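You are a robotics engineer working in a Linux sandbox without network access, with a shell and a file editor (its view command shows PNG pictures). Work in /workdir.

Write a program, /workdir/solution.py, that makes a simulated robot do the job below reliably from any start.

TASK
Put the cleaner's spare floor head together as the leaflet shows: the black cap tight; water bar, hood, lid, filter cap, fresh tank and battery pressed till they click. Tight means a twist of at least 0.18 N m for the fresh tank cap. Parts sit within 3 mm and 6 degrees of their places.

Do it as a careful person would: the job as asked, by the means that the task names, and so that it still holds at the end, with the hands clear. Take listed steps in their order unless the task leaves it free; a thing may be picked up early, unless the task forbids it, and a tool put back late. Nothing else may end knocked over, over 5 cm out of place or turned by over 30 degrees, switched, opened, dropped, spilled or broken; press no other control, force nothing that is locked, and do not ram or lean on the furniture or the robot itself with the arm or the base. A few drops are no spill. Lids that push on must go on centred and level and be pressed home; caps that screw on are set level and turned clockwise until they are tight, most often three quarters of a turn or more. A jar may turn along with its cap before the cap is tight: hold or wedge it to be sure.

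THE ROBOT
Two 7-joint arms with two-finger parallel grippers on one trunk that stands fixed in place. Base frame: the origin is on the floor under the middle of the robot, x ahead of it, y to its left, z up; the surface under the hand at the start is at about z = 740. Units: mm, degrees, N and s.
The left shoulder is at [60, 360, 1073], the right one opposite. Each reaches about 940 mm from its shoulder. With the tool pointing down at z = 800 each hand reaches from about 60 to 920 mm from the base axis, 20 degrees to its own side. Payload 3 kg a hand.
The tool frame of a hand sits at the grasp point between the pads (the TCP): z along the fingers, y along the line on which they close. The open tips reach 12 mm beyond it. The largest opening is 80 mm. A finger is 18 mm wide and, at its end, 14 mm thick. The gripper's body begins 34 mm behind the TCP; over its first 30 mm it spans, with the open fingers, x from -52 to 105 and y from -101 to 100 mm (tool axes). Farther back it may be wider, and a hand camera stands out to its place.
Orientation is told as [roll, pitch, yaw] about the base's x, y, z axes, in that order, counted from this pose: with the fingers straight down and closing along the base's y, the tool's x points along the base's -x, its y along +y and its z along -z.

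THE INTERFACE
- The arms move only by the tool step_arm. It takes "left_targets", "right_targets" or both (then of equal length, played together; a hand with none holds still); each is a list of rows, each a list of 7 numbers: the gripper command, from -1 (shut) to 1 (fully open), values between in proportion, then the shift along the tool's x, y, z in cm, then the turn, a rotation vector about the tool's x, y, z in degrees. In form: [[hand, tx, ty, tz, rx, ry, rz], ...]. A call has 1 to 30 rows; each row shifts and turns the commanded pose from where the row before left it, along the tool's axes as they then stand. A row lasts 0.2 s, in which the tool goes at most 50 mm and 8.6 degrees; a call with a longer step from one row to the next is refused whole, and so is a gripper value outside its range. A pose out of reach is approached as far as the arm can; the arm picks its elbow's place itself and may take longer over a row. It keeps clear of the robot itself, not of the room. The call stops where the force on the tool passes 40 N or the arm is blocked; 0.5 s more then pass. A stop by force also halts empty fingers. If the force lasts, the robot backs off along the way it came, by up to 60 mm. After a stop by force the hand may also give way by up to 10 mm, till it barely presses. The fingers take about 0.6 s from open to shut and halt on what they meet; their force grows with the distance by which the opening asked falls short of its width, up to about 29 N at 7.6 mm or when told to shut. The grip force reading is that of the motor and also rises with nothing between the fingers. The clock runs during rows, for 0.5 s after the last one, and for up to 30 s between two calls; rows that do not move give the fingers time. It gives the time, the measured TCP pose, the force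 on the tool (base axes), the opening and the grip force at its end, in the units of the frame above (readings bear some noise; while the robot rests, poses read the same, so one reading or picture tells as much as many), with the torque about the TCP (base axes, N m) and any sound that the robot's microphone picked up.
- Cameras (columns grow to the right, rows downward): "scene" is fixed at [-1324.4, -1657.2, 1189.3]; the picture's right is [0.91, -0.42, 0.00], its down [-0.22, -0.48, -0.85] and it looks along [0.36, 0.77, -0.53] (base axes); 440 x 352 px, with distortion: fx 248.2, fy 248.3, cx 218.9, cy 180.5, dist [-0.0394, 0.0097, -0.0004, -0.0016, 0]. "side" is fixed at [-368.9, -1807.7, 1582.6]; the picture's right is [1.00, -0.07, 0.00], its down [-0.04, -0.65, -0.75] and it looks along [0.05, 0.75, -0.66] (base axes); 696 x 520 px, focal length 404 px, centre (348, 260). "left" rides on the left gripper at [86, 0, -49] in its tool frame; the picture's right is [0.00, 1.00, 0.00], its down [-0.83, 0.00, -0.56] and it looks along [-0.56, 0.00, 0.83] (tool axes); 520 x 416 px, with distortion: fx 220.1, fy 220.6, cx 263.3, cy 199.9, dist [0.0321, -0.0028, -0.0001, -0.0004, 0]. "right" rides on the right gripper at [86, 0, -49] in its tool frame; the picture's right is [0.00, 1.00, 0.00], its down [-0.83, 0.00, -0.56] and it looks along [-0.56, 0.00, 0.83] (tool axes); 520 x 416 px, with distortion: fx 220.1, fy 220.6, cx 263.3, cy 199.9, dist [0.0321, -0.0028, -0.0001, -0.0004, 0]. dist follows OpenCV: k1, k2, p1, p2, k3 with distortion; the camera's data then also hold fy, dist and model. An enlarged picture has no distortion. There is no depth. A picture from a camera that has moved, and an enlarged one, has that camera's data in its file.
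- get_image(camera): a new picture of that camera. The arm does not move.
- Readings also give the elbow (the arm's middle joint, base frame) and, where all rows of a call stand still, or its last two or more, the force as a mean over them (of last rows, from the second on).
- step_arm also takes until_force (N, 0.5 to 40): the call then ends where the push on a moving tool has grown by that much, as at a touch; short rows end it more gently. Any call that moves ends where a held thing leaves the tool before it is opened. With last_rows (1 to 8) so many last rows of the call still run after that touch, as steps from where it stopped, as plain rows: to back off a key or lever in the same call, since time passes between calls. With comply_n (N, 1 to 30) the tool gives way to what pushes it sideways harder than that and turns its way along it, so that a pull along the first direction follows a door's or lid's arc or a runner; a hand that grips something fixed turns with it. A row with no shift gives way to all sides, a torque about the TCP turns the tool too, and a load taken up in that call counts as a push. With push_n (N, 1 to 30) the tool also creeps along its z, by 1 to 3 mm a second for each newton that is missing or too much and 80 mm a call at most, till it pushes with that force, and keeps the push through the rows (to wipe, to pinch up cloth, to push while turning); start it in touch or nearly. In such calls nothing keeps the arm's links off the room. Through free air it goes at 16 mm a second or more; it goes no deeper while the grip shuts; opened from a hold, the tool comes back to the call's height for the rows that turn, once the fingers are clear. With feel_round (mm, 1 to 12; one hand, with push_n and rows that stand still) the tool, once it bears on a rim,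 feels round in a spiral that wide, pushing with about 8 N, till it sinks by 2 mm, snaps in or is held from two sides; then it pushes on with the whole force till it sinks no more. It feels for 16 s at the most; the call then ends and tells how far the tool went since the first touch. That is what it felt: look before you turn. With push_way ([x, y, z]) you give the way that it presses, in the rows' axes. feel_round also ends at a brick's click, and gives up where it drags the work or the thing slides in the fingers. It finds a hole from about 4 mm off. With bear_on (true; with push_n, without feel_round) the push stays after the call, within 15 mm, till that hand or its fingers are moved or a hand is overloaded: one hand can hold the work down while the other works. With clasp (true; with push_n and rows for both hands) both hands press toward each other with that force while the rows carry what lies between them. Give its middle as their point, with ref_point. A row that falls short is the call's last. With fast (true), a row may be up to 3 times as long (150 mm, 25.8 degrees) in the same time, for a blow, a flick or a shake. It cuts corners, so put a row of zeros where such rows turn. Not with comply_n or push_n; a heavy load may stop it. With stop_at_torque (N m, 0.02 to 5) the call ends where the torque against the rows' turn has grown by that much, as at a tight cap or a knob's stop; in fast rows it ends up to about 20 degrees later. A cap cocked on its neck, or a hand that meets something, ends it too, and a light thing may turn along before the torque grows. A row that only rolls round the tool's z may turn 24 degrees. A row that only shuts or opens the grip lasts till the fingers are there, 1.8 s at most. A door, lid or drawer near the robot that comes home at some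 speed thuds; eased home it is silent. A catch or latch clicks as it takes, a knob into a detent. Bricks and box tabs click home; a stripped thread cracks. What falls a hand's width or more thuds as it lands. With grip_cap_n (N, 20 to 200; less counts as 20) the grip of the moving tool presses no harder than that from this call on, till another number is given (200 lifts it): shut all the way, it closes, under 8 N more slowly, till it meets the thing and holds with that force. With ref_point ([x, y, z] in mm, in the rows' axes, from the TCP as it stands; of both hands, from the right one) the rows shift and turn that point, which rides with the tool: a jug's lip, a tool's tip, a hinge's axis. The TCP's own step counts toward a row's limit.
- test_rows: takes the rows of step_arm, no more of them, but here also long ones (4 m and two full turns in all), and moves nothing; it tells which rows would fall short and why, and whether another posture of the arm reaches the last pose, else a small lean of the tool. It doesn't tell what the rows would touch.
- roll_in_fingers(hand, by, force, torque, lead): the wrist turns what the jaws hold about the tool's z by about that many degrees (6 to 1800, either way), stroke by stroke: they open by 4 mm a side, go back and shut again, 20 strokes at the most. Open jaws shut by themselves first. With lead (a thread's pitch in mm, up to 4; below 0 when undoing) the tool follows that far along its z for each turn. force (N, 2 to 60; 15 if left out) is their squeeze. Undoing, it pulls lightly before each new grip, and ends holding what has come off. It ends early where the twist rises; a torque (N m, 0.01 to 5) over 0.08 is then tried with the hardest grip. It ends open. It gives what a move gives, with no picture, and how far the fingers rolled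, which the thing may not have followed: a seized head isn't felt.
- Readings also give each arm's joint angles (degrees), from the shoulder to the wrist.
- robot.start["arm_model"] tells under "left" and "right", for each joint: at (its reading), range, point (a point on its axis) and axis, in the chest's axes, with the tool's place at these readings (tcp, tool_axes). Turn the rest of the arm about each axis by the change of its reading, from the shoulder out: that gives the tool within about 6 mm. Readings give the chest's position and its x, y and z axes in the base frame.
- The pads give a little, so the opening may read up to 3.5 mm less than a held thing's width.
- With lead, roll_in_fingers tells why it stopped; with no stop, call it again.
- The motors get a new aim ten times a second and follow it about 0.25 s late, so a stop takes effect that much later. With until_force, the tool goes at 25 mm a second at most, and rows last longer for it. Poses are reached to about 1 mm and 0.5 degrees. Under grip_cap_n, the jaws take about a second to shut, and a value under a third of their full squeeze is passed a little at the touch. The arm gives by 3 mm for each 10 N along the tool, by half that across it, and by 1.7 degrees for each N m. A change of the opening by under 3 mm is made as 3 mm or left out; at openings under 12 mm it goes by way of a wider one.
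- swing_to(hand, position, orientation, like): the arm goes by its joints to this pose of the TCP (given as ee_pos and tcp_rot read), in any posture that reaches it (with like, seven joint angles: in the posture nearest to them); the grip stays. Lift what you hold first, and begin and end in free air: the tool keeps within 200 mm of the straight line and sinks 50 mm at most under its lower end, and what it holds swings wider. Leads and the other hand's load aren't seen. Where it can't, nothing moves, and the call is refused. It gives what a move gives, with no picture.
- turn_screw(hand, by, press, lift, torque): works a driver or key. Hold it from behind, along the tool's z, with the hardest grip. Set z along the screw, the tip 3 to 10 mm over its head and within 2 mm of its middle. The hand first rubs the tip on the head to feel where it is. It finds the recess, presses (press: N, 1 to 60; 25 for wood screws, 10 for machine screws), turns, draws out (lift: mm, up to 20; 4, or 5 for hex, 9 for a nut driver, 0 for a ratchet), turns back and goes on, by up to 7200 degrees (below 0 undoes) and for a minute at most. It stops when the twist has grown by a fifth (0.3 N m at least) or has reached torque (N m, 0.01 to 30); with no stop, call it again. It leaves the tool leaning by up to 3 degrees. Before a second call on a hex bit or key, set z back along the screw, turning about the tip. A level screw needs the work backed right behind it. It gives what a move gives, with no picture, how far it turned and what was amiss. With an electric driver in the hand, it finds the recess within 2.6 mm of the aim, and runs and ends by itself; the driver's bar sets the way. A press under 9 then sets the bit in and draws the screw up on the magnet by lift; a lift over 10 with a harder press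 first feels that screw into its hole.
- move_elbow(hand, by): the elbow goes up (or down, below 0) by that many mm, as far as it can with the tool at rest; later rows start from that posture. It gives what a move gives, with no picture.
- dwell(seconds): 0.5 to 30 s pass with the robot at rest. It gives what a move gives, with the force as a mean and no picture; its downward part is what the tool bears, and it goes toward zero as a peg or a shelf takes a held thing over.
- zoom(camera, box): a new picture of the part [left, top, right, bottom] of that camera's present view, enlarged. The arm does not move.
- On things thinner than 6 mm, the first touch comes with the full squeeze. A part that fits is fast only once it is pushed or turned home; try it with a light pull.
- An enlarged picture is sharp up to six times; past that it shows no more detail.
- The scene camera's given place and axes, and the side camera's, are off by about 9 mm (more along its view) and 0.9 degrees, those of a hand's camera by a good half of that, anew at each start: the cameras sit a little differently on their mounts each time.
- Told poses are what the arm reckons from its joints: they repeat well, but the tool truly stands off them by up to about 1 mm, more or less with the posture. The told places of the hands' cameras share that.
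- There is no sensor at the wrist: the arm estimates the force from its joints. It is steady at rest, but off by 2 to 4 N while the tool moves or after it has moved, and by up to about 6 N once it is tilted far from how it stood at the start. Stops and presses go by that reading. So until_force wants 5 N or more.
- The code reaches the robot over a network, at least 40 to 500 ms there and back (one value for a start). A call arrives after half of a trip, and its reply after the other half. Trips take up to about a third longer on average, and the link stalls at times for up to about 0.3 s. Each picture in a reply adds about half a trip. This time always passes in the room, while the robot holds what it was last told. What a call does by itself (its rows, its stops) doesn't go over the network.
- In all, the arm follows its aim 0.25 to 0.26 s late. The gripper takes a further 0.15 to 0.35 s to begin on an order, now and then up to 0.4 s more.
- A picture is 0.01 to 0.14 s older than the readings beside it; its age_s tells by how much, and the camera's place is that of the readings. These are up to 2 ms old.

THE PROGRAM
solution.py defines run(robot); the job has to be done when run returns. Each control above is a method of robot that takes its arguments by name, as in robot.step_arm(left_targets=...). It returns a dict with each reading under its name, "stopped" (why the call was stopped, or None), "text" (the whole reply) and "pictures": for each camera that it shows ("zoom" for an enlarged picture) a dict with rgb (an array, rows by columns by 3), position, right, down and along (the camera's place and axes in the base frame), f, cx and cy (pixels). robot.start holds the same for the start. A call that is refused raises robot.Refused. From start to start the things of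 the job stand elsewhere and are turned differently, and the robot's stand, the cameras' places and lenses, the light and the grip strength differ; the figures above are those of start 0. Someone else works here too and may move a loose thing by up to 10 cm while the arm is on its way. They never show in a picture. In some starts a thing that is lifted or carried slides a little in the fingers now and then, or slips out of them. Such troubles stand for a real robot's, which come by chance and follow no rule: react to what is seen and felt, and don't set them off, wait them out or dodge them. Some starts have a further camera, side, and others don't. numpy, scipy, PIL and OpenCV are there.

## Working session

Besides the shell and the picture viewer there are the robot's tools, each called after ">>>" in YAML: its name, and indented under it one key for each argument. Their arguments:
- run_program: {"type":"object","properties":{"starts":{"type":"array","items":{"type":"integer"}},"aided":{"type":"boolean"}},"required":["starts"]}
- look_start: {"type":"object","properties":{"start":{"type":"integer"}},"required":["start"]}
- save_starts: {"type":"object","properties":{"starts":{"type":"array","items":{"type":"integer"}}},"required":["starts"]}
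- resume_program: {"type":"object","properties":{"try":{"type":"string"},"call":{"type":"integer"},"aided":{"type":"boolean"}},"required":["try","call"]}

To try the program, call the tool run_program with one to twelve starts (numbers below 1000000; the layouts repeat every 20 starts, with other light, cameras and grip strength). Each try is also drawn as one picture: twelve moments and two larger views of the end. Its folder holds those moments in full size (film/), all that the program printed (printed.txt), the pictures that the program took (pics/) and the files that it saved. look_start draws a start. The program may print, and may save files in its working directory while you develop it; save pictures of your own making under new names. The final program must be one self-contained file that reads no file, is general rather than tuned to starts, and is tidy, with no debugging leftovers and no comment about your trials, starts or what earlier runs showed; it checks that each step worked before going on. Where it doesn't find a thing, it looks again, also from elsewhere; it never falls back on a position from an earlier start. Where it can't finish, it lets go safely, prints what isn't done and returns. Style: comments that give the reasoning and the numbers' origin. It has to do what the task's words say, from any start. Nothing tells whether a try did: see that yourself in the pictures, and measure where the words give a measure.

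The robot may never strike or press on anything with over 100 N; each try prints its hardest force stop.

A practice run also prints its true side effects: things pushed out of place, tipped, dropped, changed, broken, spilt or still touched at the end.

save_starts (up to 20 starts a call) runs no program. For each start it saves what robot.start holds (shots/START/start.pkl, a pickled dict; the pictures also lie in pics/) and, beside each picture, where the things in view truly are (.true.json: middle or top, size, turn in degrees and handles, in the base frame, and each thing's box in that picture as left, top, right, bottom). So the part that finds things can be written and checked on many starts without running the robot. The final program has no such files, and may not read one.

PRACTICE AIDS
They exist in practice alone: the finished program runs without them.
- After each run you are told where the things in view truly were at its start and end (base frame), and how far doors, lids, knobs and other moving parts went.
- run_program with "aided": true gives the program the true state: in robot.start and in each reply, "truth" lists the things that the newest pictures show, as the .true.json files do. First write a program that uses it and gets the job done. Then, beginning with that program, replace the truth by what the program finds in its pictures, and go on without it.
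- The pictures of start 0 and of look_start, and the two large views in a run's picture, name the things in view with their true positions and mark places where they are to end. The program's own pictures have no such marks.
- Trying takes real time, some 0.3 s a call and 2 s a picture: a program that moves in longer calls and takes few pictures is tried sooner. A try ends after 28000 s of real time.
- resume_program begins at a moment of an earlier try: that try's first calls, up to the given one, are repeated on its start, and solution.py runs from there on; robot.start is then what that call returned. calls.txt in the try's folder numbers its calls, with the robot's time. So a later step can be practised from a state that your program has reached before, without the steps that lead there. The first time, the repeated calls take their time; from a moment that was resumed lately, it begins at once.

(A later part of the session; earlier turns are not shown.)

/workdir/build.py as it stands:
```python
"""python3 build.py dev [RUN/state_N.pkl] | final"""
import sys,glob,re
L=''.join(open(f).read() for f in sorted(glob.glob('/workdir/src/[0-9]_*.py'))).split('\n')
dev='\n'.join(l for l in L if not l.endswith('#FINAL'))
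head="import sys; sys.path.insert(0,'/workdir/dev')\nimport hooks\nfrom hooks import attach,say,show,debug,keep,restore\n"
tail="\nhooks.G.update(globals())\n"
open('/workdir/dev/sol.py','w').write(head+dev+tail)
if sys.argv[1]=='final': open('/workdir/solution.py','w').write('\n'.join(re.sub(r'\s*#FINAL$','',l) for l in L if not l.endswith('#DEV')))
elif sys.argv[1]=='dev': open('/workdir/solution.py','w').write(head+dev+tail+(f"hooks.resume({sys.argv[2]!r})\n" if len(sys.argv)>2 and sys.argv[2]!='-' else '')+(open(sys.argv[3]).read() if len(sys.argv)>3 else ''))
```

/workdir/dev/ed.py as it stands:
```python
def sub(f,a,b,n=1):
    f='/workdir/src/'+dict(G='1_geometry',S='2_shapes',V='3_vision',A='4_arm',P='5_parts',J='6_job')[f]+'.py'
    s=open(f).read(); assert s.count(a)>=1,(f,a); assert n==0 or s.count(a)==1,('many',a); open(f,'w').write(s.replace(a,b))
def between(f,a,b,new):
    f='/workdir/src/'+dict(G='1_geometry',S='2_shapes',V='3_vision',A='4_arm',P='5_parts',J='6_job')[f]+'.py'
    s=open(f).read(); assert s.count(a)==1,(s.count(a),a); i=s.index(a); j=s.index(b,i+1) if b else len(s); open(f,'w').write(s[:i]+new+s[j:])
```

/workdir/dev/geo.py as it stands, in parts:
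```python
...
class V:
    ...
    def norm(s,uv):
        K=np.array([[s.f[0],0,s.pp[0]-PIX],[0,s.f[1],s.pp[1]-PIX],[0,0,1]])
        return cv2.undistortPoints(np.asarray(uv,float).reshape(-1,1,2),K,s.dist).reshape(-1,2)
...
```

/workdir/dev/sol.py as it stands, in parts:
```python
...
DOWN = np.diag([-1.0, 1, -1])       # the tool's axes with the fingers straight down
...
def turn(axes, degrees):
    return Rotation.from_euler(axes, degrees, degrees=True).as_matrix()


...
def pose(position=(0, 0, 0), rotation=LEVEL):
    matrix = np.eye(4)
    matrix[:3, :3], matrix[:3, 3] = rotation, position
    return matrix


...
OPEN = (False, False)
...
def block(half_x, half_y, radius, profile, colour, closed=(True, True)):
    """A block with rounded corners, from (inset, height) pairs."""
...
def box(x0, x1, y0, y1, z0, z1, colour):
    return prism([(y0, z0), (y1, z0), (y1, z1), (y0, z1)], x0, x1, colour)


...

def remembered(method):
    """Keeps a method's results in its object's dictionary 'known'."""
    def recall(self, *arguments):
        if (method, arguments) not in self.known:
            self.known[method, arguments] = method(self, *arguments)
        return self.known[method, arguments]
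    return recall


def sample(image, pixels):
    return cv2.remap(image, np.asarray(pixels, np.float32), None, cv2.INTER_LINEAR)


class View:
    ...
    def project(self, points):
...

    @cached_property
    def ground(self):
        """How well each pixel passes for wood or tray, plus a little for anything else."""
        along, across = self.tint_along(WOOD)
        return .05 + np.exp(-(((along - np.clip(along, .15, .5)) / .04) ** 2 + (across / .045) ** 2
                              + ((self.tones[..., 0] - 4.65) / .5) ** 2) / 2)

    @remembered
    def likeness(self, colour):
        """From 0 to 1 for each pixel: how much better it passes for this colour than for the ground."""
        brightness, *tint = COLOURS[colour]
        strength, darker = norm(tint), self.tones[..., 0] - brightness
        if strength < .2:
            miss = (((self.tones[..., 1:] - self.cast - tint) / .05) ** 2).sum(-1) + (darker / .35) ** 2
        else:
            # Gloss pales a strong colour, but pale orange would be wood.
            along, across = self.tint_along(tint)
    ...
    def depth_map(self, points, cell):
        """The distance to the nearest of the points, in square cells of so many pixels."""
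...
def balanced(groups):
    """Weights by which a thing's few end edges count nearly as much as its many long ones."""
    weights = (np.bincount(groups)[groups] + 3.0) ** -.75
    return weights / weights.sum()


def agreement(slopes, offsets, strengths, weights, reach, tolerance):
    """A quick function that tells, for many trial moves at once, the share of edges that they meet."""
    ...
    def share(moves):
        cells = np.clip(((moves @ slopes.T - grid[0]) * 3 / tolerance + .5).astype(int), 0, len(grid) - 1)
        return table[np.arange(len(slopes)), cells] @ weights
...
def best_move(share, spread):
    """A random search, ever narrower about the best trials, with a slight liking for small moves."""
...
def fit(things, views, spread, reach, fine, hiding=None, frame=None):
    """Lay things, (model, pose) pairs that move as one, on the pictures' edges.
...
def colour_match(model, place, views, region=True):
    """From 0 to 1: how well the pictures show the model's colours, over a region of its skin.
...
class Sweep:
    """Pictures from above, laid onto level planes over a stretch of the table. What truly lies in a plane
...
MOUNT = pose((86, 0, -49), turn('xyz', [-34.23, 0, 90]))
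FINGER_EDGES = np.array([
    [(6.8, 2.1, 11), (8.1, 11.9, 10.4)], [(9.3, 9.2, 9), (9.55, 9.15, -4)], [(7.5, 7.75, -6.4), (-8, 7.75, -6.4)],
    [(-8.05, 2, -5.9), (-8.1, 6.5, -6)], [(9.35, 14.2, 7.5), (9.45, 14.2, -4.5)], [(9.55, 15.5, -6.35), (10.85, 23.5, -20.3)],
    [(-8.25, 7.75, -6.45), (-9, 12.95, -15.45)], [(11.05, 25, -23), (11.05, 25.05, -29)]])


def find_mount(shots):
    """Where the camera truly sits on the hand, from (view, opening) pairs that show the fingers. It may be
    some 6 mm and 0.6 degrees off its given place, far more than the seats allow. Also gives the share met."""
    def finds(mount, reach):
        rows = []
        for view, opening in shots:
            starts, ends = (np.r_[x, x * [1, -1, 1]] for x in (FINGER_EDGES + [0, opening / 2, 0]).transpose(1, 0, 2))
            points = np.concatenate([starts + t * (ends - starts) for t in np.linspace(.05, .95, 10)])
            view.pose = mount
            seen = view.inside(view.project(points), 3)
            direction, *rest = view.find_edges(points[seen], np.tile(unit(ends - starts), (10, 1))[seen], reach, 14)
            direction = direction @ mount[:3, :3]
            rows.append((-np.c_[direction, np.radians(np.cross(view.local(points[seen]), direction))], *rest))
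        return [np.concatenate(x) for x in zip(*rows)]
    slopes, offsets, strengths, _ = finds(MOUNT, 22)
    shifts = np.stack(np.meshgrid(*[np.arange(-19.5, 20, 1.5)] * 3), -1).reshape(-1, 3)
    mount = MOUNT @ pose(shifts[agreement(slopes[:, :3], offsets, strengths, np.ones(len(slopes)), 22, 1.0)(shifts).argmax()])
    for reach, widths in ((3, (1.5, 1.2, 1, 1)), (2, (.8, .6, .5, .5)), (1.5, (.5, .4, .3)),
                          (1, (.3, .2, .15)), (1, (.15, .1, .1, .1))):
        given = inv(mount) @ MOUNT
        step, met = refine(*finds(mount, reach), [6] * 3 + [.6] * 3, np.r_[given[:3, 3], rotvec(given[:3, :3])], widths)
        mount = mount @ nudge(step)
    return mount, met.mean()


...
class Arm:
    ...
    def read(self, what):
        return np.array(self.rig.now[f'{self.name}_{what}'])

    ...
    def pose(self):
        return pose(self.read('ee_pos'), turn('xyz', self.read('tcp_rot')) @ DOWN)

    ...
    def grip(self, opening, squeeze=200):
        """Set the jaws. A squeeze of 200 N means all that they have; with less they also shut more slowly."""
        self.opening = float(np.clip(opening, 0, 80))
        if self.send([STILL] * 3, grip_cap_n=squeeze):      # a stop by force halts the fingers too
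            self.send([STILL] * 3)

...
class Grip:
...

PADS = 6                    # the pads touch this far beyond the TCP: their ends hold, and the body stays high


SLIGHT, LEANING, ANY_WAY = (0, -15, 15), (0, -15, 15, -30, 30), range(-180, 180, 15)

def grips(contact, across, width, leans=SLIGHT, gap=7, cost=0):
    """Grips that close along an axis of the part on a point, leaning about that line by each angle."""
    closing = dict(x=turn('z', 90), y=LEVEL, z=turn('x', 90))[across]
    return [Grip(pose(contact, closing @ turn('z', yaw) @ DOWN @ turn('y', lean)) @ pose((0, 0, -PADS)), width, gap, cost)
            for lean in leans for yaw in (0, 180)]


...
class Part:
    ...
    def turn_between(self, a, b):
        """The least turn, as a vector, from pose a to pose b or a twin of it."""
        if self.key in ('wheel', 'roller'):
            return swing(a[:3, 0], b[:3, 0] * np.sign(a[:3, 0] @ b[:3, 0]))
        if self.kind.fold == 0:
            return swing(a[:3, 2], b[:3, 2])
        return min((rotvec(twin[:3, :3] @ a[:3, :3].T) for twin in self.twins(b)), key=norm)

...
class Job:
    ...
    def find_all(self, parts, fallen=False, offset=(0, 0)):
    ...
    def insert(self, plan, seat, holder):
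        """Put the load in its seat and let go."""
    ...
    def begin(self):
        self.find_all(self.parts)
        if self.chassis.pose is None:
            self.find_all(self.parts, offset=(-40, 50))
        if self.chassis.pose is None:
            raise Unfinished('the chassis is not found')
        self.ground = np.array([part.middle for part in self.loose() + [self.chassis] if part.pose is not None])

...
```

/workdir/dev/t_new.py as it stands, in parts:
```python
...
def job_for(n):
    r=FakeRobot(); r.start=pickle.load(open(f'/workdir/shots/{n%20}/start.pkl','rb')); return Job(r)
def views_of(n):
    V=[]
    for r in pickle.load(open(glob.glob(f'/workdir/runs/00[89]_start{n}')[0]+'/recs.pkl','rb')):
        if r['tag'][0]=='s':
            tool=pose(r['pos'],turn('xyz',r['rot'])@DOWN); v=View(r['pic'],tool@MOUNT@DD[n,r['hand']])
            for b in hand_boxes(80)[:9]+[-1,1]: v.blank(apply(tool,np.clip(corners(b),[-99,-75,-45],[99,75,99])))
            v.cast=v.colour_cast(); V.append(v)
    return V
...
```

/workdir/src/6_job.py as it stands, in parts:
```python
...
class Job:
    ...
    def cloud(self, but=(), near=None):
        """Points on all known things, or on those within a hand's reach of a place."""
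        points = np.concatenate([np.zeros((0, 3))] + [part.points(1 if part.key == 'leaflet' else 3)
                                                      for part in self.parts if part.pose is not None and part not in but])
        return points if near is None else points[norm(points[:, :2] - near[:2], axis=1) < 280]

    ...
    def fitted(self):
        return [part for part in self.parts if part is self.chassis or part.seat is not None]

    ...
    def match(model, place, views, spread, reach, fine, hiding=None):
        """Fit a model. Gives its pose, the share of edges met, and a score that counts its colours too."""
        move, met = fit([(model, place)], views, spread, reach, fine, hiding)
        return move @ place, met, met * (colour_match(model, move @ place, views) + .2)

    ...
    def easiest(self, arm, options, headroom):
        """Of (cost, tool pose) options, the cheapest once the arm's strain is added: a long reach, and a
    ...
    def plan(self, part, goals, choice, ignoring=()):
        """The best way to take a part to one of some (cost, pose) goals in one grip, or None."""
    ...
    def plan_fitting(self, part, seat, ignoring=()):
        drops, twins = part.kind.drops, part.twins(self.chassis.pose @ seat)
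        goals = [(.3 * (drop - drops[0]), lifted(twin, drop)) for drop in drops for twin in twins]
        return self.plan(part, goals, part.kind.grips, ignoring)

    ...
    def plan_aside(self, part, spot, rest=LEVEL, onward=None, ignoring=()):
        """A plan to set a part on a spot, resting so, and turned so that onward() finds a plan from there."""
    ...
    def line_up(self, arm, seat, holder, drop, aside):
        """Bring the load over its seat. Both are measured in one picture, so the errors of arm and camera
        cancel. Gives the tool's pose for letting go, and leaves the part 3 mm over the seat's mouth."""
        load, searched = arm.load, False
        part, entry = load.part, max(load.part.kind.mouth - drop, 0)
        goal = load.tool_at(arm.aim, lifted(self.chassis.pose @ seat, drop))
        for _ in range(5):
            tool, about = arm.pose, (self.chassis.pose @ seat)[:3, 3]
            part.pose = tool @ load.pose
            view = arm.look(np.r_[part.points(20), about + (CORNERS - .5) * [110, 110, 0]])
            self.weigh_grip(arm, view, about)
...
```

```bash
cd /workdir && cat dev/t_new.py | head -40; cat > dev/t_mem.py <<'E'
import sys; sys.path.insert(0,'/workdir/dev')
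from t_new import *
import io,contextlib,resource
def mem(): return resource.getrusage(resource.RUSAGE_SELF).ru_maxrss//1024
print('loaded',mem())
n=101
J=job_for(n); V=views_of(n); J.survey=lambda offset=0:V; t=time.time(); hooks.S['rb']=None
print('views',mem())
with contextlib.redirect_stdout(io.StringIO()): J.begin()
print('begin',mem(),time.time()-t)
with contextlib.redirect_stdout(io.StringIO()): J.find_all([J.parts[13]],True)
print('fallen',mem(),time.time()-t)
E
python3 dev/t_mem.py; for s in 57 60 62; do ls -la runs/034_start$s | head -12; tail -3 runs/034_start$s/calls.txt; done
```

```text
import sys,time,pickle,glob; sys.path.insert(0,'/workdir/dev')
from sol import *
import hooks
SEG,DD=pickle.load(open('/workdir/dev/cal_finger.pkl','rb')); GT=pickle.load(open('/workdir/dev/gt.pkl','rb'))
class FakeRobot: pass
def job_for(n):
    r=FakeRobot(); r.start=pickle.load(open(f'/workdir/shots/{n%20}/start.pkl','rb')); return Job(r)
def views_of(n):
    V=[]
    for r in pickle.load(open(glob.glob(f'/workdir/runs/00[89]_start{n}')[0]+'/recs.pkl','rb')):
        if r['tag'][0]=='s':
            tool=pose(r['pos'],turn('xyz',r['rot'])@DOWN); v=View(r['pic'],tool@MOUNT@DD[n,r['hand']])
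            for b in hand_boxes(80)[:9]+[-1,1]: v.blank(apply(tool,np.clip(corners(b),[-99,-75,-45],[99,75,99])))
            v.cast=v.colour_cast(); V.append(v)
    return V
if __name__=='__main__':
  OUT={}
  for n in eval(sys.argv[1]):
    J=job_for(n); V=views_of(n); J.survey=lambda offset=0:V; t=time.time(); hooks.S['rb']=None
    import io,contextlib
    with contextlib.redirect_stdout(io.StringIO()): J.begin()
    t1=time.time()-t; out=[]
    for p in J.parts:
        e=min([distance(G,p.pose) for g,G in GT[n] if g=={'filter_cap':'vent'}.get(p.key,p.key)]+[99])
        if (4<e and p.key!='leaflet') or p.score<.16: out.append(f'{p.key} e{e:.0f} s{p.score:.2f}')
    OUT[n]=[p.pose for p in J.parts]; t=time.time()
    for key,place,inside in STEPS:
        seat=pose(place); P=[x for x in (J.plan_fitting(p,seat) for p in J.loose(key)) if x]
        if not P: out.append('NOPLAN '+key); p=J.loose(key)[0]
        else:
            pl=min(P,key=lambda x:x.cost); p=pl.part
            if pl.cost>11: out.append(f'{key}:{pl.arm.name[0]}{pl.cost:.0f}')
        p.seat=seat; p.pose=J.chassis.pose@seat
    print(n,f'{t1:.0f}s {time.time()-t:.0f}s',*out,sep=' | ',flush=True)
  pickle.dump(OUT,open(f'/workdir/dev/found_{n}.pkl','wb'))
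loaded 116
views 179
begin 587 17.249552249908447
fallen 587 25.95484447479248
total 124
drwxr-xr-x  4 agent agent   4096 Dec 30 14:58 .
drwxr-xr-x 82 agent agent   4096 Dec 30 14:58 ..
drwxr-xr-x  2 agent agent   4096 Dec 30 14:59 .link
-rw-r--r--  1 agent agent   1505 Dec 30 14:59 moves.txt
drwxr-xr-x  2 agent agent   4096 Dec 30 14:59 pics
-rw-r--r--  1 agent agent      0 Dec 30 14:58 printed.txt
-rw-r--r--  1 agent agent 104201 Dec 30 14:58 solution.py
total 124
drwxr-xr-x  4 agent agent   4096 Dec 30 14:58 .
drwxr-xr-x 82 agent agent   4096 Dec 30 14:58 ..
drwxr-xr-x  2 agent agent   4096 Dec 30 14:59 .link
-rw-r--r--  1 agent agent   1507 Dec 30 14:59 moves.txt
drwxr-xr-x  2 agent agent   4096 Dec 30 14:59 pics
-rw-r--r--  1 agent agent      0 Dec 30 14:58 printed.txt
-rw-r--r--  1 agent agent 104201 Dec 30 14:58 solution.py
total 124
drwxr-xr-x  4 agent agent   4096 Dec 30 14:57 .
drwxr-xr-x 82 agent agent   4096 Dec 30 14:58 ..
drwxr-xr-x  2 agent agent   4096 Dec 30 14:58 .link
-rw-r--r--  1 agent agent   1523 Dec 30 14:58 moves.txt
drwxr-xr-x  2 agent agent   4096 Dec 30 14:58 pics
-rw-r--r--  1 agent agent      0 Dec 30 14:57 printed.txt
-rw-r--r--  1 agent agent 104201 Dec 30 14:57 solution.pytail: cannot open 'runs/034_start57/calls.txt' for reading: No such file or directory
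tail: cannot open 'runs/034_start60/calls.txt' for reading: No such file or directory
tail: cannot open 'runs/034_start62/calls.txt' for reading: No such file or directory
```

```bash
cd /workdir && cat > dev/t_mem.py <<'E'
import sys; sys.path.insert(0,'/workdir/dev')
from t_new import *
import sol
import io,contextlib,resource,collections
def mem(): return resource.getrusage(resource.RUSAGE_SELF).ru_maxrss//1024
print('loaded',mem())
n=101
J=job_for(n); V=views_of(n); J.survey=lambda offset=0:V; t=time.time(); hooks.S['rb']=None
print('views',mem())
SW=[]
init=Sweep.__init__
def i2(self,*a): init(self,*a); SW.append(self)
Sweep.__init__=i2
with contextlib.redirect_stdout(io.StringIO()): J.begin()
print('begin',mem(),time.time()-t)
def size(x): return x.nbytes if isinstance(x,np.ndarray) else sum(size(y) for y in x)
def dt(x): return str(x.dtype) if isinstance(x,np.ndarray) else [dt(y) for y in x][-1]
C=collections.defaultdict(list)
for (m,a),x in SW[0].known.items(): C[m.__name__].append((size(x),dt(x)))
for k,v in C.items(): print(k,len(v),sum(a for a,_ in v)//2**20,v[0][1])
print('views',sum(size(x) for v in V for x in v.known.values())//2**20)
print(np.round([p.pose[:3,3] for p in J.parts],2).tolist(), np.round([p.score for p in J.parts],3))
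E
python3 dev/t_mem.py
```

```text
loaded 116
views 180
begin 587 16.5804922580719
grain 6 59 float32
plane 20 152 float32
edges 26 21 complex64
likeness 57 24 float32
views 94
[[517.96, 59.32, 739.97], [737.69, 26.61, 742.01], [500.47, 451.17, 744.42], [339.75, -214.4, 744.19], [379.51, 308.69, 767.66], [456.71, 308.92, 767.61], [602.12, -353.6, 744.78], [419.97, -233.43, 744.98], [419.85, -167.61, 744.29], [517.19, 308.59, 742.39], [559.53, 312.48, 743.2], [410.3, -297.96, 744.38], [491.45, -169.87, 743.19], [599.48, -265.09, 744.86], [493.61, -258.83, 744.0], [474.41, -352.61, 744.19], [577.91, -186.32, 744.64], [641.27, 259.09, 744.72], [622.31, 322.98, 766.75], [690.55, 322.78, 763.53]] [0.34 0.32 0.43 0.6  0.52 0.48 0.37 0.57 0.62 0.29 0.27 0.49 0.37 0.39 0.35 0.4  0.34 0.32 0.22 0.22]
```

```bash
cd /workdir && cp -r src dev/src_before_mem && cat > dev/e.py <<'E'
from ed import *
between('V','def remembered(method):','def sample(','''def remembered(count):
    """Keeps so many of a method's latest results in its object's dictionary 'known'."""
    def wrap(method):
        def recall(self, *arguments):
            known = self.known.setdefault(method, {})
            known[arguments] = known.pop(arguments) if arguments in known else method(self, *arguments)
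            if len(known) > count:
                del known[next(iter(known))]
            return known[arguments]
        return recall
    return wrap


''')
sub('V','''    @remembered
    def likeness(self, colour):''','''    @remembered(4)
    def likeness(self, colour):''')
sub('V','''    @remembered
    def grain(''','''    @remembered(2)
    def grain(''')
sub('V','''    @remembered
    def plane(''','''    @remembered(4)
    def plane(''')
sub('V','''    @remembered
    def edges(''','''    @remembered(24)
    def edges(''')
sub('V','''    @remembered
    def likeness(self, level''','''    @remembered(24)
    def likeness(self, level''')
E
cd dev && python3 e.py && cd .. && python3 build.py dev - && sed -i 's/^for (m,a),x in SW.*$/for m,d in SW[0].known.items(): C[m.__name__]+=[(size(x),dt(x)) for x in d.values()]/; s/^print(.views.,sum.*$//' dev/t_mem.py && python3 dev/t_mem.py; grep -n "known" src/*.py dev/hooks.py | head -20; awk 'length>120{print FILENAME": "FNR": "length": "$0}' src/*.py | grep -v '#DEV'
```

```text
loaded 116
views 180
begin 362 19.013875246047974
edges 24 20 complex64
grain 2 19 float32
plane 4 30 float32
likeness 24 10 float32
[[517.96, 59.32, 739.97], [737.69, 26.61, 742.01], [500.47, 451.17, 744.42], [339.75, -214.4, 744.19], [379.51, 308.69, 767.66], [456.71, 308.92, 767.61], [602.12, -353.6, 744.78], [419.97, -233.43, 744.98], [419.85, -167.61, 744.29], [517.19, 308.59, 742.39], [559.53, 312.48, 743.2], [410.3, -297.96, 744.38], [491.45, -169.87, 743.19], [599.48, -265.09, 744.86], [493.61, -258.83, 744.0], [474.41, -352.61, 744.19], [577.91, -186.32, 744.64], [641.27, 259.09, 744.72], [622.31, 322.98, 766.75], [690.55, 322.78, 763.53]] [0.34 0.32 0.43 0.6  0.52 0.48 0.37 0.57 0.62 0.29 0.27 0.49 0.37 0.39 0.35 0.4  0.34 0.32 0.22 0.22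]
src/3_vision.py:15:    """Keeps so many of a method's latest results in its object's dictionary 'known'."""
src/3_vision.py:18:            known = self.known.setdefault(method, {})
src/3_vision.py:19:            known[arguments] = known.pop(arguments) if arguments in known else method(self, *arguments)
src/3_vision.py:20:            if len(known) > count:
src/3_vision.py:21:                del known[next(iter(known))]
src/3_vision.py:22:            return known[arguments]
src/3_vision.py:41:        self.known = {}
src/3_vision.py:259:    # A seventh unknown lets the model grow by its own error, a quarter mm, which would else read as depth.
src/3_vision.py:313:        self.shape, self.known = self.xy.shape[:2], {}
src/4_arm.py:9:    """Something went otherwise than planned. The step is planned anew from what is known now."""
src/5_parts.py:107:        self.pose = None            # None while its place is not known
src/6_job.py:25:        """Points on all known things, or on those within a hand's reach of a place."""
src/6_job.py:125:        """The likeliest pose of a thing in a sweep, where no other is known to stand, and its score."""
src/2_shapes.py: 72: 121:         rings.append(np.c_[np.vstack([corner, corner[::-1] * [-1, 1], -corner, corner[::-1] * [1, -1]]), np.full(24, z)])
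src/2_shapes.py: 98: 125:     return block(half_x, half_y, radius, [(0, 22), (0, top), (.4 * wall, top), (wall, top - wall), (wall, 22)], colour, OPEN)
src/2_shapes.py: 152: 123:     roller=Model([axled([(23, 50), (21, 52), (21, 53), (5, 53), (5, 62)], ['fleece'] * 2 + ['teal'] * 2 + ['steel'] * 2)]),
src/2_shapes.py: 161: 122:                 box(-136.5, 136.5, -36.3, -27.1, 19.4, 20.4, 'white'), box(-136.5, 136.5, -41.3, -40, 1, 14.3, 'white')]),
src/3_vision.py: 140: 128:             nearest = np.minimum(nearest, cv2.erode(self.depth_map(points[spread == size], 2), np.ones((size, size), np.uint8)))
src/3_vision.py: 243: 125:         inner, outer = (sample(view.likeness(model.bold), view.project(points[:, None] + direction[:, None] * at[..., None]))
src/3_vision.py: 277: 122:             step = best_move(agreement(slopes[:, :6], offsets, strengths, balanced(groups), reach, tolerance), spread[:6])
src/3_vision.py: 302: 121:     return sum(like / area ** .5 for like, area in sums.values()) / (sum(area ** .5 for _, area in sums.values()) + 1e-9)
src/3_vision.py: 350: 124:         return sum(say * sample(view.likeness(colour), pixels) for view, pixels, say in zip(self.views, *self.plane(level)))
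src/3_vision.py: 403: 126:     [(-8.05, 2, -5.9), (-8.1, 6.5, -6)], [(9.35, 14.2, 7.5), (9.45, 14.2, -4.5)], [(9.55, 15.5, -6.35), (10.85, 23.5, -20.3)],
src/3_vision.py: 423: 126:     mount = MOUNT @ pose(shifts[agreement(slopes[:, :3], offsets, strengths, np.ones(len(slopes)), 22, 1.0)(shifts).argmax()])
src/5_parts.py: 26: 122:     return [Grip(pose(contact, closing @ turn('z', yaw) @ DOWN @ turn('y', lean)) @ pose((0, 0, -PADS)), width, gap, cost)
src/5_parts.py: 87: 123:              spare=grips((0, 0, 17), 'y', 42, ANY_WAY) + grips((0, 0, 9), 'y', 42, ANY_WAY), falls=[ON_SIDE, UPSIDE_DOWN]),
src/6_job.py: 27: 123:                                                       for part in self.parts if part.pose is not None and part not in but])
src/6_job.py: 141: 125:         scores = np.array([score * (free[1] > free[0] if level else free[0]) for (score, _), (_, level) in zip(scans, ways)])
src/6_job.py: 187: 124:         built = [solid.at(part.seat[:3, 3], part.seat[:3, :3]) for part in self.fitted()[1:] for solid in part.model.solids]
src/6_job.py: 218: 129:             other, _, better = self.match(model, place @ pose(rotation=turn('z', 180)), views, (2, 2, 1, 1, 1, 1), 6, .3, hiding)
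src/6_job.py: 225: 127:         ends = [colour_match(model, place, views, region) for region in (along < along.min() + end, along > along.max() - end)]
src/6_job.py: 279: 121:                     (a, pick), (b, place) = self.easiest(arm, picks, 90), self.easiest(arm, places, part.kind.mouth + 40)
src/6_job.py: 308: 121:             return self.plan(part, goals, part.kind.grips, ignoring) or self.plan(part, goals, part.kind.spare, ignoring)
src/6_job.py: 333: 124:             if self.plan_fitting(part, seat, gone) or any(self.plan_aside(part, spot, ignoring=gone) for spot in spots[:2]):
src/6_job.py: 351: 122:                 place, met, _ = self.match(other.model, other.pose, views, (2, 2, 1, 1, 1, 2), 6, .3, self.cloud([other]))
src/6_job.py: 371: 124:         if arm.read('finger_force') < 1 or abs(arm.read('grip_width') + 1 - grip.width) > (12 if part.key == 'foam' else 4):
src/6_job.py: 434: 126:                 move, met = fit([(holder.model, holder.pose)], [view], (.6, .6, .3, .3, .3, .5), 3, .2, self.cloud((), about))
src/6_job.py: 552: 125:             centred = part.just_found and norm((part.pose - due)[:2, 3]) < 4 and norm(part.turn_between(part.pose, due)) < 12
```

```bash
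cd /workdir && cat > dev/e.py <<'E'
from ed import *
sub('S','''        rings.append(np.c_[np.vstack([corner, corner[::-1] * [-1, 1], -corner, corner[::-1] * [1, -1]]), np.full(24, z)])
''','''        outline = np.vstack([corner, corner[::-1] * [-1, 1], -corner, corner[::-1] * [1, -1]])
        rings.append(np.c_[outline, np.full(24, z)])
''')
sub('S','''    return block(half_x, half_y, radius, [(0, 22), (0, top), (.4 * wall, top), (wall, top - wall), (wall, 22)], colour, OPEN)
''','''    profile = [(0, 22), (0, top), (.4 * wall, top), (wall, top - wall), (wall, 22)]
    return block(half_x, half_y, radius, profile, colour, OPEN)
''')
sub('S','''(5, 53), (5, 62)], ['fleece']''','''(5, 53), (5, 62)],
                        ['fleece']''')
sub('S',''' 20.4, 'white'), box(''',''' 20.4, 'white'),
                box(''')
sub('V','''            nearest = np.minimum(nearest, cv2.erode(self.depth_map(points[spread == size], 2), np.ones((size, size), np.uint8)))
''','''            depths = self.depth_map(points[spread == size], 2)
            nearest = np.minimum(nearest, cv2.erode(depths, np.ones((size, size), np.uint8)))
''')
sub('V','''        inner, outer = (sample(view.likeness(model.bold), view.project(points[:, None] + direction[:, None] * at[..., None]))
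                        for at in (offsets - step, offsets + step))
''','''        beside = (points[:, None] + direction[:, None] * at[..., None] for at in (offsets - step, offsets + step))
        inner, outer = (sample(view.likeness(model.bold), view.project(side)) for side in beside)
''')
sub('V','''            step = best_move(agreement(slopes[:, :6], offsets, strengths, balanced(groups), reach, tolerance), spread[:6])
''','''            share = agreement(slopes[:, :6], offsets, strengths, balanced(groups), reach, tolerance)
            step = best_move(share, spread[:6])
''')
sub('V','''    return sum(like / area ** .5 for like, area in sums.values()) / (sum(area ** .5 for _, area in sums.values()) + 1e-9)
''','''    total = sum(area ** .5 for _, area in sums.values()) + 1e-9
    return sum(like / area ** .5 for like, area in sums.values()) / total
''')
sub('V','''        return sum(say * sample(view.likeness(colour), pixels) for view, pixels, say in zip(self.views, *self.plane(level)))
''','''        return sum(say * sample(view.likeness(colour), pixels)
                   for view, pixels, say in zip(self.views, *self.plane(level)))
''')
between('V','    [(6.8, 2.1, 11), (8.1','def find_mount','''    [(6.8, 2.1, 11), (8.1, 11.9, 10.4)], [(9.3, 9.2, 9), (9.55, 9.15, -4)],
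    [(7.5, 7.75, -6.4), (-8, 7.75, -6.4)], [(-8.05, 2, -5.9), (-8.1, 6.5, -6)],
    [(9.35, 14.2, 7.5), (9.45, 14.2, -4.5)], [(9.55, 15.5, -6.35), (10.85, 23.5, -20.3)],
    [(-8.25, 7.75, -6.45), (-9, 12.95, -15.45)], [(11.05, 25, -23), (11.05, 25.05, -29)]])


''')
sub('V','''    mount = MOUNT @ pose(shifts[agreement(slopes[:, :3], offsets, strengths, np.ones(len(slopes)), 22, 1.0)(shifts).argmax()])
''','''    share = agreement(slopes[:, :3], offsets, strengths, np.ones(len(slopes)), 22, 1.0)
    mount = MOUNT @ pose(shifts[share(shifts).argmax()])
''')
sub('P','''    return [Grip(pose(contact, closing @ turn('z', yaw) @ DOWN @ turn('y', lean)) @ pose((0, 0, -PADS)), width, gap, cost)
            for lean in leans for yaw in (0, 180)]
''','''    ways = [closing @ turn('z', yaw) @ DOWN @ turn('y', lean) for lean in leans for yaw in (0, 180)]
    return [Grip(pose(contact, way) @ pose((0, 0, -PADS)), width, gap, cost) for way in ways]
''')
sub('P','''grips((0, 0, 9), 'y', 42, ANY_WAY), falls=''','''grips((0, 0, 9), 'y', 42, ANY_WAY),
             falls=''')
sub('P','''PADS = 6                    # the pads touch this far beyond the TCP: their ends hold, and the body stays high


SLIGHT''','''PADS = 6                    # the pads touch this far beyond the TCP: their ends hold, and the body stays high
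SLIGHT''')
between('J','''        points = np.concatenate([np.zeros((0, 3))] + [part.points(1 if''','''        return points if near is None''','''        known = [part for part in self.parts if part.pose is not None and part not in but]
        points = np.concatenate([np.zeros((0, 3))] + [part.points(1 if part.key == 'leaflet' else 3) for part in known])
''')
sub('J','''        scores = np.array([score * (free[1] > free[0] if level else free[0]) for (score, _), (_, level) in zip(scans, ways)])
''','''        scores = np.array([score * (free[1] > free[0] if level else free[0])
                           for (score, _), (_, level) in zip(scans, ways)])
''')
sub('J','''        built = [solid.at(part.seat[:3, 3], part.seat[:3, :3]) for part in self.fitted()[1:] for solid in part.model.solids]
''','''        built = [solid.at(part.seat[:3, 3], part.seat[:3, :3])
                 for part in self.fitted()[1:] for solid in part.model.solids]
''')
sub('J','''            other, _, better = self.match(model, place @ pose(rotation=turn('z', 180)), views, (2, 2, 1, 1, 1, 1), 6, .3, hiding)
''','''            other = place @ pose(rotation=turn('z', 180))
            other, _, better = self.match(model, other, views, (2, 2, 1, 1, 1, 1), 6, .3, hiding)
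''')
sub('J','''        ends = [colour_match(model, place, views, region) for region in (along < along.min() + end, along > along.max() - end)]
''','''        ends = [colour_match(model, place, views, region)
                for region in (along < along.min() + end, along > along.max() - end)]
''')
sub('J','''                    (a, pick), (b, place) = self.easiest(arm, picks, 90), self.easiest(arm, places, part.kind.mouth + 40)
''','''                    a, pick = self.easiest(arm, picks, 90)
                    b, place = self.easiest(arm, places, part.kind.mouth + 40)
''')
sub('J','''            return self.plan(part, goals, part.kind.grips, ignoring) or self.plan(part, goals, part.kind.spare, ignoring)
''','''            return (self.plan(part, goals, part.kind.grips, ignoring)
                    or self.plan(part, goals, part.kind.spare, ignoring))
''')
sub('J','''            if self.plan_fitting(part, seat, gone) or any(self.plan_aside(part, spot, ignoring=gone) for spot in spots[:2]):
''','''            if (self.plan_fitting(part, seat, gone)
                    or any(self.plan_aside(part, spot, ignoring=gone) for spot in spots[:2])):
''')
sub('J','''                place, met, _ = self.match(other.model, other.pose, views, (2, 2, 1, 1, 1, 2), 6, .3, self.cloud([other]))
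''','''                hiding = self.cloud([other])
                place, met, _ = self.match(other.model, other.pose, views, (2, 2, 1, 1, 1, 2), 6, .3, hiding)
''')
sub('J','''        if arm.read('finger_force') < 1 or abs(arm.read('grip_width') + 1 - grip.width) > (12 if part.key == 'foam' else 4):
''','''        leeway = 12 if part.key == 'foam' else 4
        if arm.read('finger_force') < 1 or abs(arm.read('grip_width') + 1 - grip.width) > leeway:
''')
sub('J','''                move, met = fit([(holder.model, holder.pose)], [view], (.6, .6, .3, .3, .3, .5), 3, .2, self.cloud((), about))
''','''                hiding = self.cloud((), about)
                move, met = fit([(holder.model, holder.pose)], [view], (.6, .6, .3, .3, .3, .5), 3, .2, hiding)
''')
sub('J','''            centred = part.just_found and norm((part.pose - due)[:2, 3]) < 4 and norm(part.turn_between(part.pose, due)) < 12
''','''            centred = (part.just_found and norm((part.pose - due)[:2, 3]) < 4
                       and norm(part.turn_between(part.pose, due)) < 12)
''')
sub('J','''        cancel. Gives the tool's pose for letting go, and leaves the part 3 mm over the seat's mouth."""''','''        cancel. Gives the tool's pose for letting go, drop mm above the place and aside mm along the tool's x,
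        and leaves the part 3 mm over the seat's mouth."""''')
E
cd dev && python3 e.py && cd .. && grep -n "place, met, score = self.match(part.model, due" -A8 src/6_job.py
```

```text
541:            place, met, score = self.match(part.model, due, views, (.7, .7, 3, 2, 2, 2), 8, .2, hiding)
542-            free = self.match(part.model, lifted(due, 4), views, (5, 5, 6, 7, 7, 4), 18, .4, hiding)[0]
543-            free, better, _ = self.match(part.model, free, views, (1.5, 1.5, 1.5, 2, 2, 2), 6, .2, hiding)
544-            say(' check', show(inv(due) @ place), round(met, 2), round(score, 2), 'free', show(inv(due) @ free), round(better, 2))  #DEV
545-            if better > met + .05:
546-                place, met = free, better
547-            debug('check ' + part.key, views[-1], [(part.model, place)])  #DEV
548-            part.pose, part.just_found = place, met > .36
549-            sits = met > .36 and distance(place, due) < OFF_PLACE and norm(part.turn_between(place, due)) < OFF_TURN
```

```bash
cd /workdir && cat > dev/e.py <<'E'
from ed import *
sub('J','place, met, score = self.match(part.model, due, views','place, met, _ = self.match(part.model, due, views')
sub('J',"round(met, 2), round(score, 2), 'free'","round(met, 2), 'free'")
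E
cd dev && python3 e.py && cd .. && python3 build.py dev - && python3 dev/t_mem.py | tail -1 && python3 build.py final && python3 -c "import ast;ast.parse(open('solution.py').read())" && awk 'length>120{print FNR": "length": "$0}' solution.py; python3 -c "import solution" && cp solution.py dev/final_v2.py && diff dev/final_v1.py solution.py | grep -c '^[<>]'
```

```text
[[517.96, 59.32, 739.97], [737.69, 26.61, 742.01], [500.47, 451.17, 744.42], [339.75, -214.4, 744.19], [379.51, 308.69, 767.66], [456.71, 308.92, 767.61], [602.12, -353.6, 744.78], [419.97, -233.43, 744.98], [419.85, -167.61, 744.29], [517.19, 308.59, 742.39], [559.53, 312.48, 743.2], [410.3, -297.96, 744.38], [491.45, -169.87, 743.19], [599.48, -265.09, 744.86], [493.61, -258.83, 744.0], [474.41, -352.61, 744.19], [577.91, -186.32, 744.64], [641.27, 259.09, 744.72], [622.31, 322.98, 766.75], [690.55, 322.78, 763.53]] [0.34 0.32 0.43 0.6  0.52 0.48 0.37 0.57 0.62 0.29 0.27 0.49 0.37 0.39 0.35 0.4  0.34 0.32 0.22 0.22]
151
```

>>> run_program:
  starts: [77,80,82,83,86,88]

```text
start 77: the program ran to its end; ended at 1210 s after 599 calls; force stops 0; side effects: none; picture: runs/035_start77/film.png
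truly, at the start (base frame, mm): floor head chassis middle [441.0, 148.0, 778.0], turned -96.0 degrees; rear wheel middle [576.0, 480.0, 766.0], turned -90.0 degrees; short roller middle [334.0, 412.0, 767.0], turned -90.0 degrees; lint comb middle [472.0, 412.0, 758.0], turned -90.0 degrees; rear wheel middle [576.0, 426.0, 766.0], turned -90.0 degrees; short roller middle [411.0, 412.0, 767.0], turned -90.0 degrees; lint comb middle [514.0, 412.0, 758.0], turned -90.0 degrees; small dirty-water tank middle [715.0, -141.0, 779.0], turned -173.0 degrees; dirt basket middle [535.0, -268.0, 777.0], turned -92.0 degrees; red float middle [344.0, -141.0, 756.0], turned 97.0 degrees; foam filter middle [359.0, -76.0, 755.0], turned -92.0 degrees; inlet sieve middle [345.0, -205.0, 755.0], turned -92.0 degrees; water bar middle [300.0, -172.0, 757.0], turned -92.0 degrees; roller hood middle [455.0, 553.0, 763.0], turned 0.0 degrees; dirty tank lid middle [407.0, -264.0, 757.0], turned -92.0 degrees; filter cap middle [431.0, -80.0, 757.0], turned -92.0 degrees
truly, at the end (base frame, mm): floor head chassis middle [441.0, 148.0, 778.0], turned -96.0 degrees; rear wheel middle [546.0, 45.0, 763.0], turned -96.0 degrees; short roller middle [346.0, 227.0, 765.0], turned 84.0 degrees; lint comb middle [367.0, 88.0, 776.0], turned -96.0 degrees; rear wheel middle [565.0, 227.0, 763.0], turned -96.0 degrees; short roller middle [333.0, 91.0, 765.0], turned -96.0 degrees; lint comb middle [381.0, 223.0, 776.0], turned -96.0 degrees; small dirty-water tank middle [464.0, 54.0, 801.0], turned -96.0 degrees; dirt basket middle [464.0, 54.0, 799.0], turned -96.0 degrees; inlet sieve middle [459.0, 239.0, 847.0], turned -53.0 degrees; water bar middle [403.0, 152.0, 776.0],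 turned -96.0 degrees; roller hood middle [346.0, 158.0, 799.0], turned -96.0 degrees; dirty tank lid middle [464.0, 54.0, 848.0], turned -96.0 degrees; filter cap middle [464.0, 54.0, 863.0], turned -159.0 degrees; small fresh-water tank middle [482.0, 236.0, 806.0], turned -96.0 degrees; fresh tank cap middle [459.0, 239.0, 848.0], turned 122.0 degrees

start 80: the program ran to its end; ended at 933 s after 428 calls; force stops 0; side effects: none; picture: runs/035_start80/film.png
truly, at the start (base frame, mm): floor head chassis middle [528.0, 106.0, 778.0], turned -97.0 degrees; rear wheel middle [673.0, 427.0, 766.0], turned -90.0 degrees; short roller middle [431.0, 359.0, 767.0], turned -90.0 degrees; lint comb middle [569.0, 359.0, 758.0], turned -90.0 degrees; rear wheel middle [750.0, 373.0, 762.0], turned 140.0 degrees; short roller middle [508.0, 359.0, 767.0], turned -90.0 degrees; lint comb middle [611.0, 359.0, 758.0], turned -90.0 degrees; small dirty-water tank middle [782.0, -180.0, 779.0], turned -5.0 degrees; dirt basket middle [652.0, -303.0, 777.0], turned -90.0 degrees; red float middle [470.0, -183.0, 756.0], turned -90.0 degrees; foam filter middle [470.0, -117.0, 755.0], turned -90.0 degrees; inlet sieve middle [460.0, -247.0, 755.0], turned -90.0 degrees; water bar middle [414.0, -215.0, 757.0], turned -90.0 degrees; roller hood middle [552.0, 500.0, 763.0], turned 0.0 degrees; dirty tank lid middle [524.0, -303.0, 757.0], turned -90.0 degrees; filter cap middle [542.0, -119.0, 757.0], turned -90.0 degrees
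truly, at the end (base frame, mm): floor head chassis middle [528.0, 106.0, 778.0], turned -97.0 degrees; rear wheel middle [632.0, 1.0, 763.0], turned 83.0 degrees; short roller middle [435.0, 186.0, 765.0], turned -97.0 degrees; lint comb middle [453.0, 47.0, 776.0], turned -97.0 degrees; rear wheel middle [654.0, 183.0, 763.0], turned -97.0 degrees; short roller middle [419.0, 51.0, 765.0], turned -97.0 degrees; lint comb middle [470.0, 181.0, 776.0], turned -97.0 degrees; small dirty-water tank middle [549.0, 12.0, 801.0], turned 83.0 degrees; dirt basket middle [549.0, 12.0, 799.0], turned -97.0 degrees; red float middle [549.0, 12.0, 782.0], turned -23.0 degrees; foam filter middle [550.0, 12.0, 860.0], turned -126.0 degrees; inlet sieve middle [460.0, -247.0, 755.0], turned -90.0 degrees; water bar middle [490.0, 111.0, 776.0], turned -97.0 degrees; roller hood middle [434.0, 118.0, 799.0], turned -97.0 degrees; dirty tank lid middle [549.0, 12.0, 848.0], turned -97.0 degrees; filter cap middle [549.0, 12.0, 863.0], turned -156.0 degrees
Stopped: the arm does not get there. Not fitted: fresh tank, sieve, black cap, battery.

start 82: the program ran to its end; ended at 938 s after 519 calls; force stops 0; side effects: none; picture: runs/035_start82/film.png
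truly, at the start (base frame, mm): floor head chassis middle [476.0, 153.0, 778.0], turned 99.0 degrees; rear wheel middle [756.0, 428.0, 762.0], turned 109.0 degrees; short roller middle [379.0, 409.0, 767.0], turned -90.0 degrees; lint comb middle [519.0, 409.0, 758.0], turned -90.0 degrees; rear wheel middle [699.0, 469.0, 762.0], turned -34.0 degrees; short roller middle [456.0, 409.0, 767.0], turned -90.0 degrees; lint comb middle [561.0, 409.0, 758.0], turned -90.0 degrees; small dirty-water tank middle [607.0, -85.0, 783.0], turned -88.0 degrees; dirt basket middle [616.0, -262.0, 777.0], turned -88.0 degrees; red float middle [416.0, -156.0, 756.0], turned 87.0 degrees; foam filter middle [427.0, -84.0, 755.0], turned -88.0 degrees; inlet sieve middle [422.0, -214.0, 755.0], turned -88.0 degrees; water bar middle [354.0, -197.0, 755.0], turned -95.0 degrees; roller hood middle [502.0, 550.0, 763.0], turned 0.0 degrees; dirty tank lid middle [488.0, -268.0, 757.0], turned -88.0 degrees; filter cap middle [499.0, -83.0, 757.0], turned -88.0 degrees
truly, at the end (base frame, mm): floor head chassis middle [476.0, 152.0, 778.0], turned 99.0 degrees; rear wheel middle [375.0, 44.0, 763.0], turned 99.0 degrees; short roller middle [587.0, 100.0, 765.0], turned -81.0 degrees; lint comb middle [532.0, 230.0, 776.0], turned -81.0 degrees; rear wheel middle [347.0, 226.0, 763.0], turned 98.0 degrees; short roller middle [566.0, 235.0, 765.0], turned -81.0 degrees; lint comb middle [553.0, 96.0, 776.0], turned -81.0 degrees; small dirty-water tank middle [431.0, 238.0, 801.0], turned 99.0 degrees; dirt basket middle [431.0, 239.0, 799.0], turned 99.0 degrees; red float middle [431.0, 239.0, 782.0], turned 49.0 degrees; foam filter middle [430.0, 239.0, 860.0], turned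 -50.0 degrees; inlet sieve middle [481.0, 60.0, 847.0], turned -33.0 degrees; water bar middle [513.0, 158.0, 776.0], turned -81.0 degrees; roller hood middle [570.0, 167.0, 799.0], turned 99.0 degrees; dirty tank lid middle [431.0, 238.0, 848.0], turned -81.0 degrees; filter cap middle [431.0, 238.0, 863.0], turned -108.0 degrees

start 83: the program ran to its end; ended at 910 s after 517 calls; force stops 0; side effects: none; picture: runs/035_start83/film.png
truly, at the start (base frame, mm): floor head chassis middle [500.0, 145.0, 778.0], turned 98.0 degrees; rear wheel middle [623.0, 477.0, 766.0], turned -90.0 degrees; short roller middle [381.0, 409.0, 767.0], turned -90.0 degrees; lint comb middle [519.0, 409.0, 758.0], turned -90.0 degrees; rear wheel middle [696.0, 453.0, 762.0], turned -163.0 degrees; short roller middle [458.0, 409.0, 767.0], turned -90.0 degrees; lint comb middle [561.0, 409.0, 758.0], turned -90.0 degrees; small dirty-water tank middle [614.0, -85.0, 783.0], turned -89.0 degrees; dirt basket middle [620.0, -263.0, 777.0], turned -89.0 degrees; red float middle [435.0, -147.0, 756.0], turned -89.0 degrees; foam filter middle [434.0, -81.0, 755.0], turned -89.0 degrees; inlet sieve middle [427.0, -211.0, 755.0], turned -89.0 degrees; water bar middle [380.0, -180.0, 757.0], turned -89.0 degrees; roller hood middle [502.0, 550.0, 763.0], turned 0.0 degrees; dirty tank lid middle [492.0, -266.0, 757.0], turned -89.0 degrees; filter cap middle [506.0, -81.0, 757.0], turned -89.0 degrees
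truly, at the end (base frame, mm): floor head chassis middle [500.0, 145.0, 778.0], turned 97.0 degrees; rear wheel middle [372.0, 221.0, 763.0], turned -83.0 degrees; short roller middle [610.0, 90.0, 765.0], turned -83.0 degrees; lint comb middle [557.0, 221.0, 776.0], turned -83.0 degrees; rear wheel middle [397.0, 38.0, 763.0], turned 97.0 degrees; short roller middle [592.0, 225.0, 765.0], turned -82.0 degrees; lint comb middle [575.0, 86.0, 776.0], turned -82.0 degrees; small dirty-water tank middle [456.0, 231.0, 801.0], turned -83.0 degrees; dirt basket middle [457.0, 231.0, 799.0], turned -83.0 degrees; red float middle [458.0, 232.0, 782.0], turned -109.0 degrees; foam filter middle [456.0, 232.0, 860.0], turned -84.0 degrees; inlet sieve middle [502.0, 52.0, 847.0], turned -67.0 degrees; water bar middle [537.0, 150.0, 776.0], turned -83.0 degrees; roller hood middle [594.0, 157.0, 799.0], turned 97.0 degrees; dirty tank lid middle [456.0, 231.0, 848.0], turned -82.0 degrees; filter cap middle [456.0, 231.0, 863.0], turned -97.0 degrees

start 86: the program ran to its end; ended at 990 s after 517 calls; force stops 0; side effects: none; picture: runs/035_start86/film.png
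truly, at the start (base frame, mm): floor head chassis middle [459.0, 94.0, 778.0], turned -86.0 degrees; rear wheel middle [546.0, 395.0, 766.0], turned -5.0 degrees; short roller middle [331.0, 359.0, 767.0], turned -90.0 degrees; lint comb middle [469.0, 359.0, 758.0], turned -90.0 degrees; rear wheel middle [650.0, 450.0, 762.0], turned -150.0 degrees; short roller middle [408.0, 359.0, 767.0], turned -90.0 degrees; lint comb middle [511.0, 359.0, 758.0], turned -90.0 degrees; small dirty-water tank middle [548.0, -123.0, 783.0], turned -88.0 degrees; dirt basket middle [557.0, -301.0, 777.0], turned -88.0 degrees; red float middle [370.0, -188.0, 756.0], turned -88.0 degrees; foam filter middle [368.0, -122.0, 755.0], turned -88.0 degrees; inlet sieve middle [363.0, -253.0, 755.0], turned -88.0 degrees; water bar middle [292.0, -247.0, 755.0], turned -75.0 degrees; roller hood middle [452.0, 500.0, 763.0], turned 0.0 degrees; dirty tank lid middle [429.0, -306.0, 757.0], turned -88.0 degrees; filter cap middle [440.0, -122.0, 757.0], turned -88.0 degrees
truly, at the end (base frame, mm): floor head chassis middle [458.0, 94.0, 778.0], turned -86.0 degrees; rear wheel middle [567.0, 193.0, 763.0], turned 94.0 degrees; short roller middle [353.0, 154.0, 765.0], turned -86.0 degrees; lint comb middle [387.0, 157.0, 776.0], turned -86.0 degrees; rear wheel middle [580.0, 10.0, 763.0], turned -86.0 degrees; short roller middle [362.0, 19.0, 765.0], turned -86.0 degrees; lint comb middle [397.0, 21.0, 776.0], turned -86.0 degrees; small dirty-water tank middle [497.0, 5.0, 801.0], turned -86.0 degrees; dirt basket middle [497.0, 5.0, 799.0], turned -86.0 degrees; red float middle [497.0, 5.0, 782.0], turned -131.0 degrees; foam filter middle [498.0, 5.0, 860.0], turned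 -150.0 degrees; inlet sieve middle [461.0, 187.0, 847.0], turned -42.0 degrees; water bar middle [420.0, 91.0, 776.0], turned -86.0 degrees; roller hood middle [364.0, 87.0, 799.0], turned -86.0 degrees; dirty tank lid middle [497.0, 5.0, 848.0], turned -86.0 degrees; filter cap middle [497.0, 5.0, 863.0], turned -98.0 degrees

start 88: the program ran to its end; ended at 984 s after 513 calls; force stops 0; side effects: none; picture: runs/035_start88/film.png
truly, at the start (base frame, mm): floor head chassis middle [413.0, 44.0, 778.0], turned 6.0 degrees; rear wheel middle [573.0, 377.0, 766.0], turned -90.0 degrees; short roller middle [331.0, 309.0, 767.0], turned -90.0 degrees; lint comb middle [469.0, 309.0, 758.0], turned -90.0 degrees; rear wheel middle [573.0, 323.0, 766.0], turned -90.0 degrees; short roller middle [408.0, 309.0, 767.0], turned -90.0 degrees; lint comb middle [511.0, 309.0, 758.0], turned -90.0 degrees; small dirty-water tank middle [685.0, -239.0, 779.0], turned -112.0 degrees; dirt basket middle [546.0, -359.0, 777.0], turned -91.0 degrees; red float middle [367.0, -235.0, 756.0], turned -91.0 degrees; foam filter middle [369.0, -169.0, 755.0], turned -91.0 degrees; inlet sieve middle [375.0, -293.0, 755.0], turned -16.0 degrees; water bar middle [310.0, -266.0, 757.0], turned -91.0 degrees; roller hood middle [452.0, 450.0, 763.0], turned 0.0 degrees; dirty tank lid middle [418.0, -356.0, 757.0], turned -91.0 degrees; filter cap middle [441.0, -173.0, 757.0], turned -91.0 degrees
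truly, at the end (base frame, mm): floor head chassis middle [413.0, 44.0, 778.0], turned 5.0 degrees; rear wheel middle [494.0, 169.0, 763.0], turned -175.0 degrees; short roller middle [356.0, -64.0, 765.0], turned -175.0 degrees; lint comb middle [352.0, -29.0, 776.0], turned -175.0 degrees; rear wheel middle [311.0, 151.0, 763.0], turned -175.0 degrees; short roller middle [490.0, -52.0, 765.0], turned -175.0 degrees; lint comb middle [487.0, -16.0, 776.0], turned -174.0 degrees; small dirty-water tank middle [502.0, 85.0, 801.0], turned 5.0 degrees; dirt basket middle [503.0, 85.0, 799.0], turned -175.0 degrees; red float middle [502.0, 85.0, 782.0], turned 154.0 degrees; foam filter middle [502.0, 85.0, 860.0], turned -87.0 degrees; inlet sieve middle [321.0, 44.0, 847.0], turned 34.0 degrees; water bar middle [417.0, 6.0, 776.0], turned -175.0 degrees; roller hood middle [422.0, -50.0, 799.0], turned 5.0 degrees; dirty tank lid middle [502.0, 85.0, 848.0], turned -175.0 degrees; filter cap middle [502.0, 85.0, 863.0], turned -116.0 degrees
```

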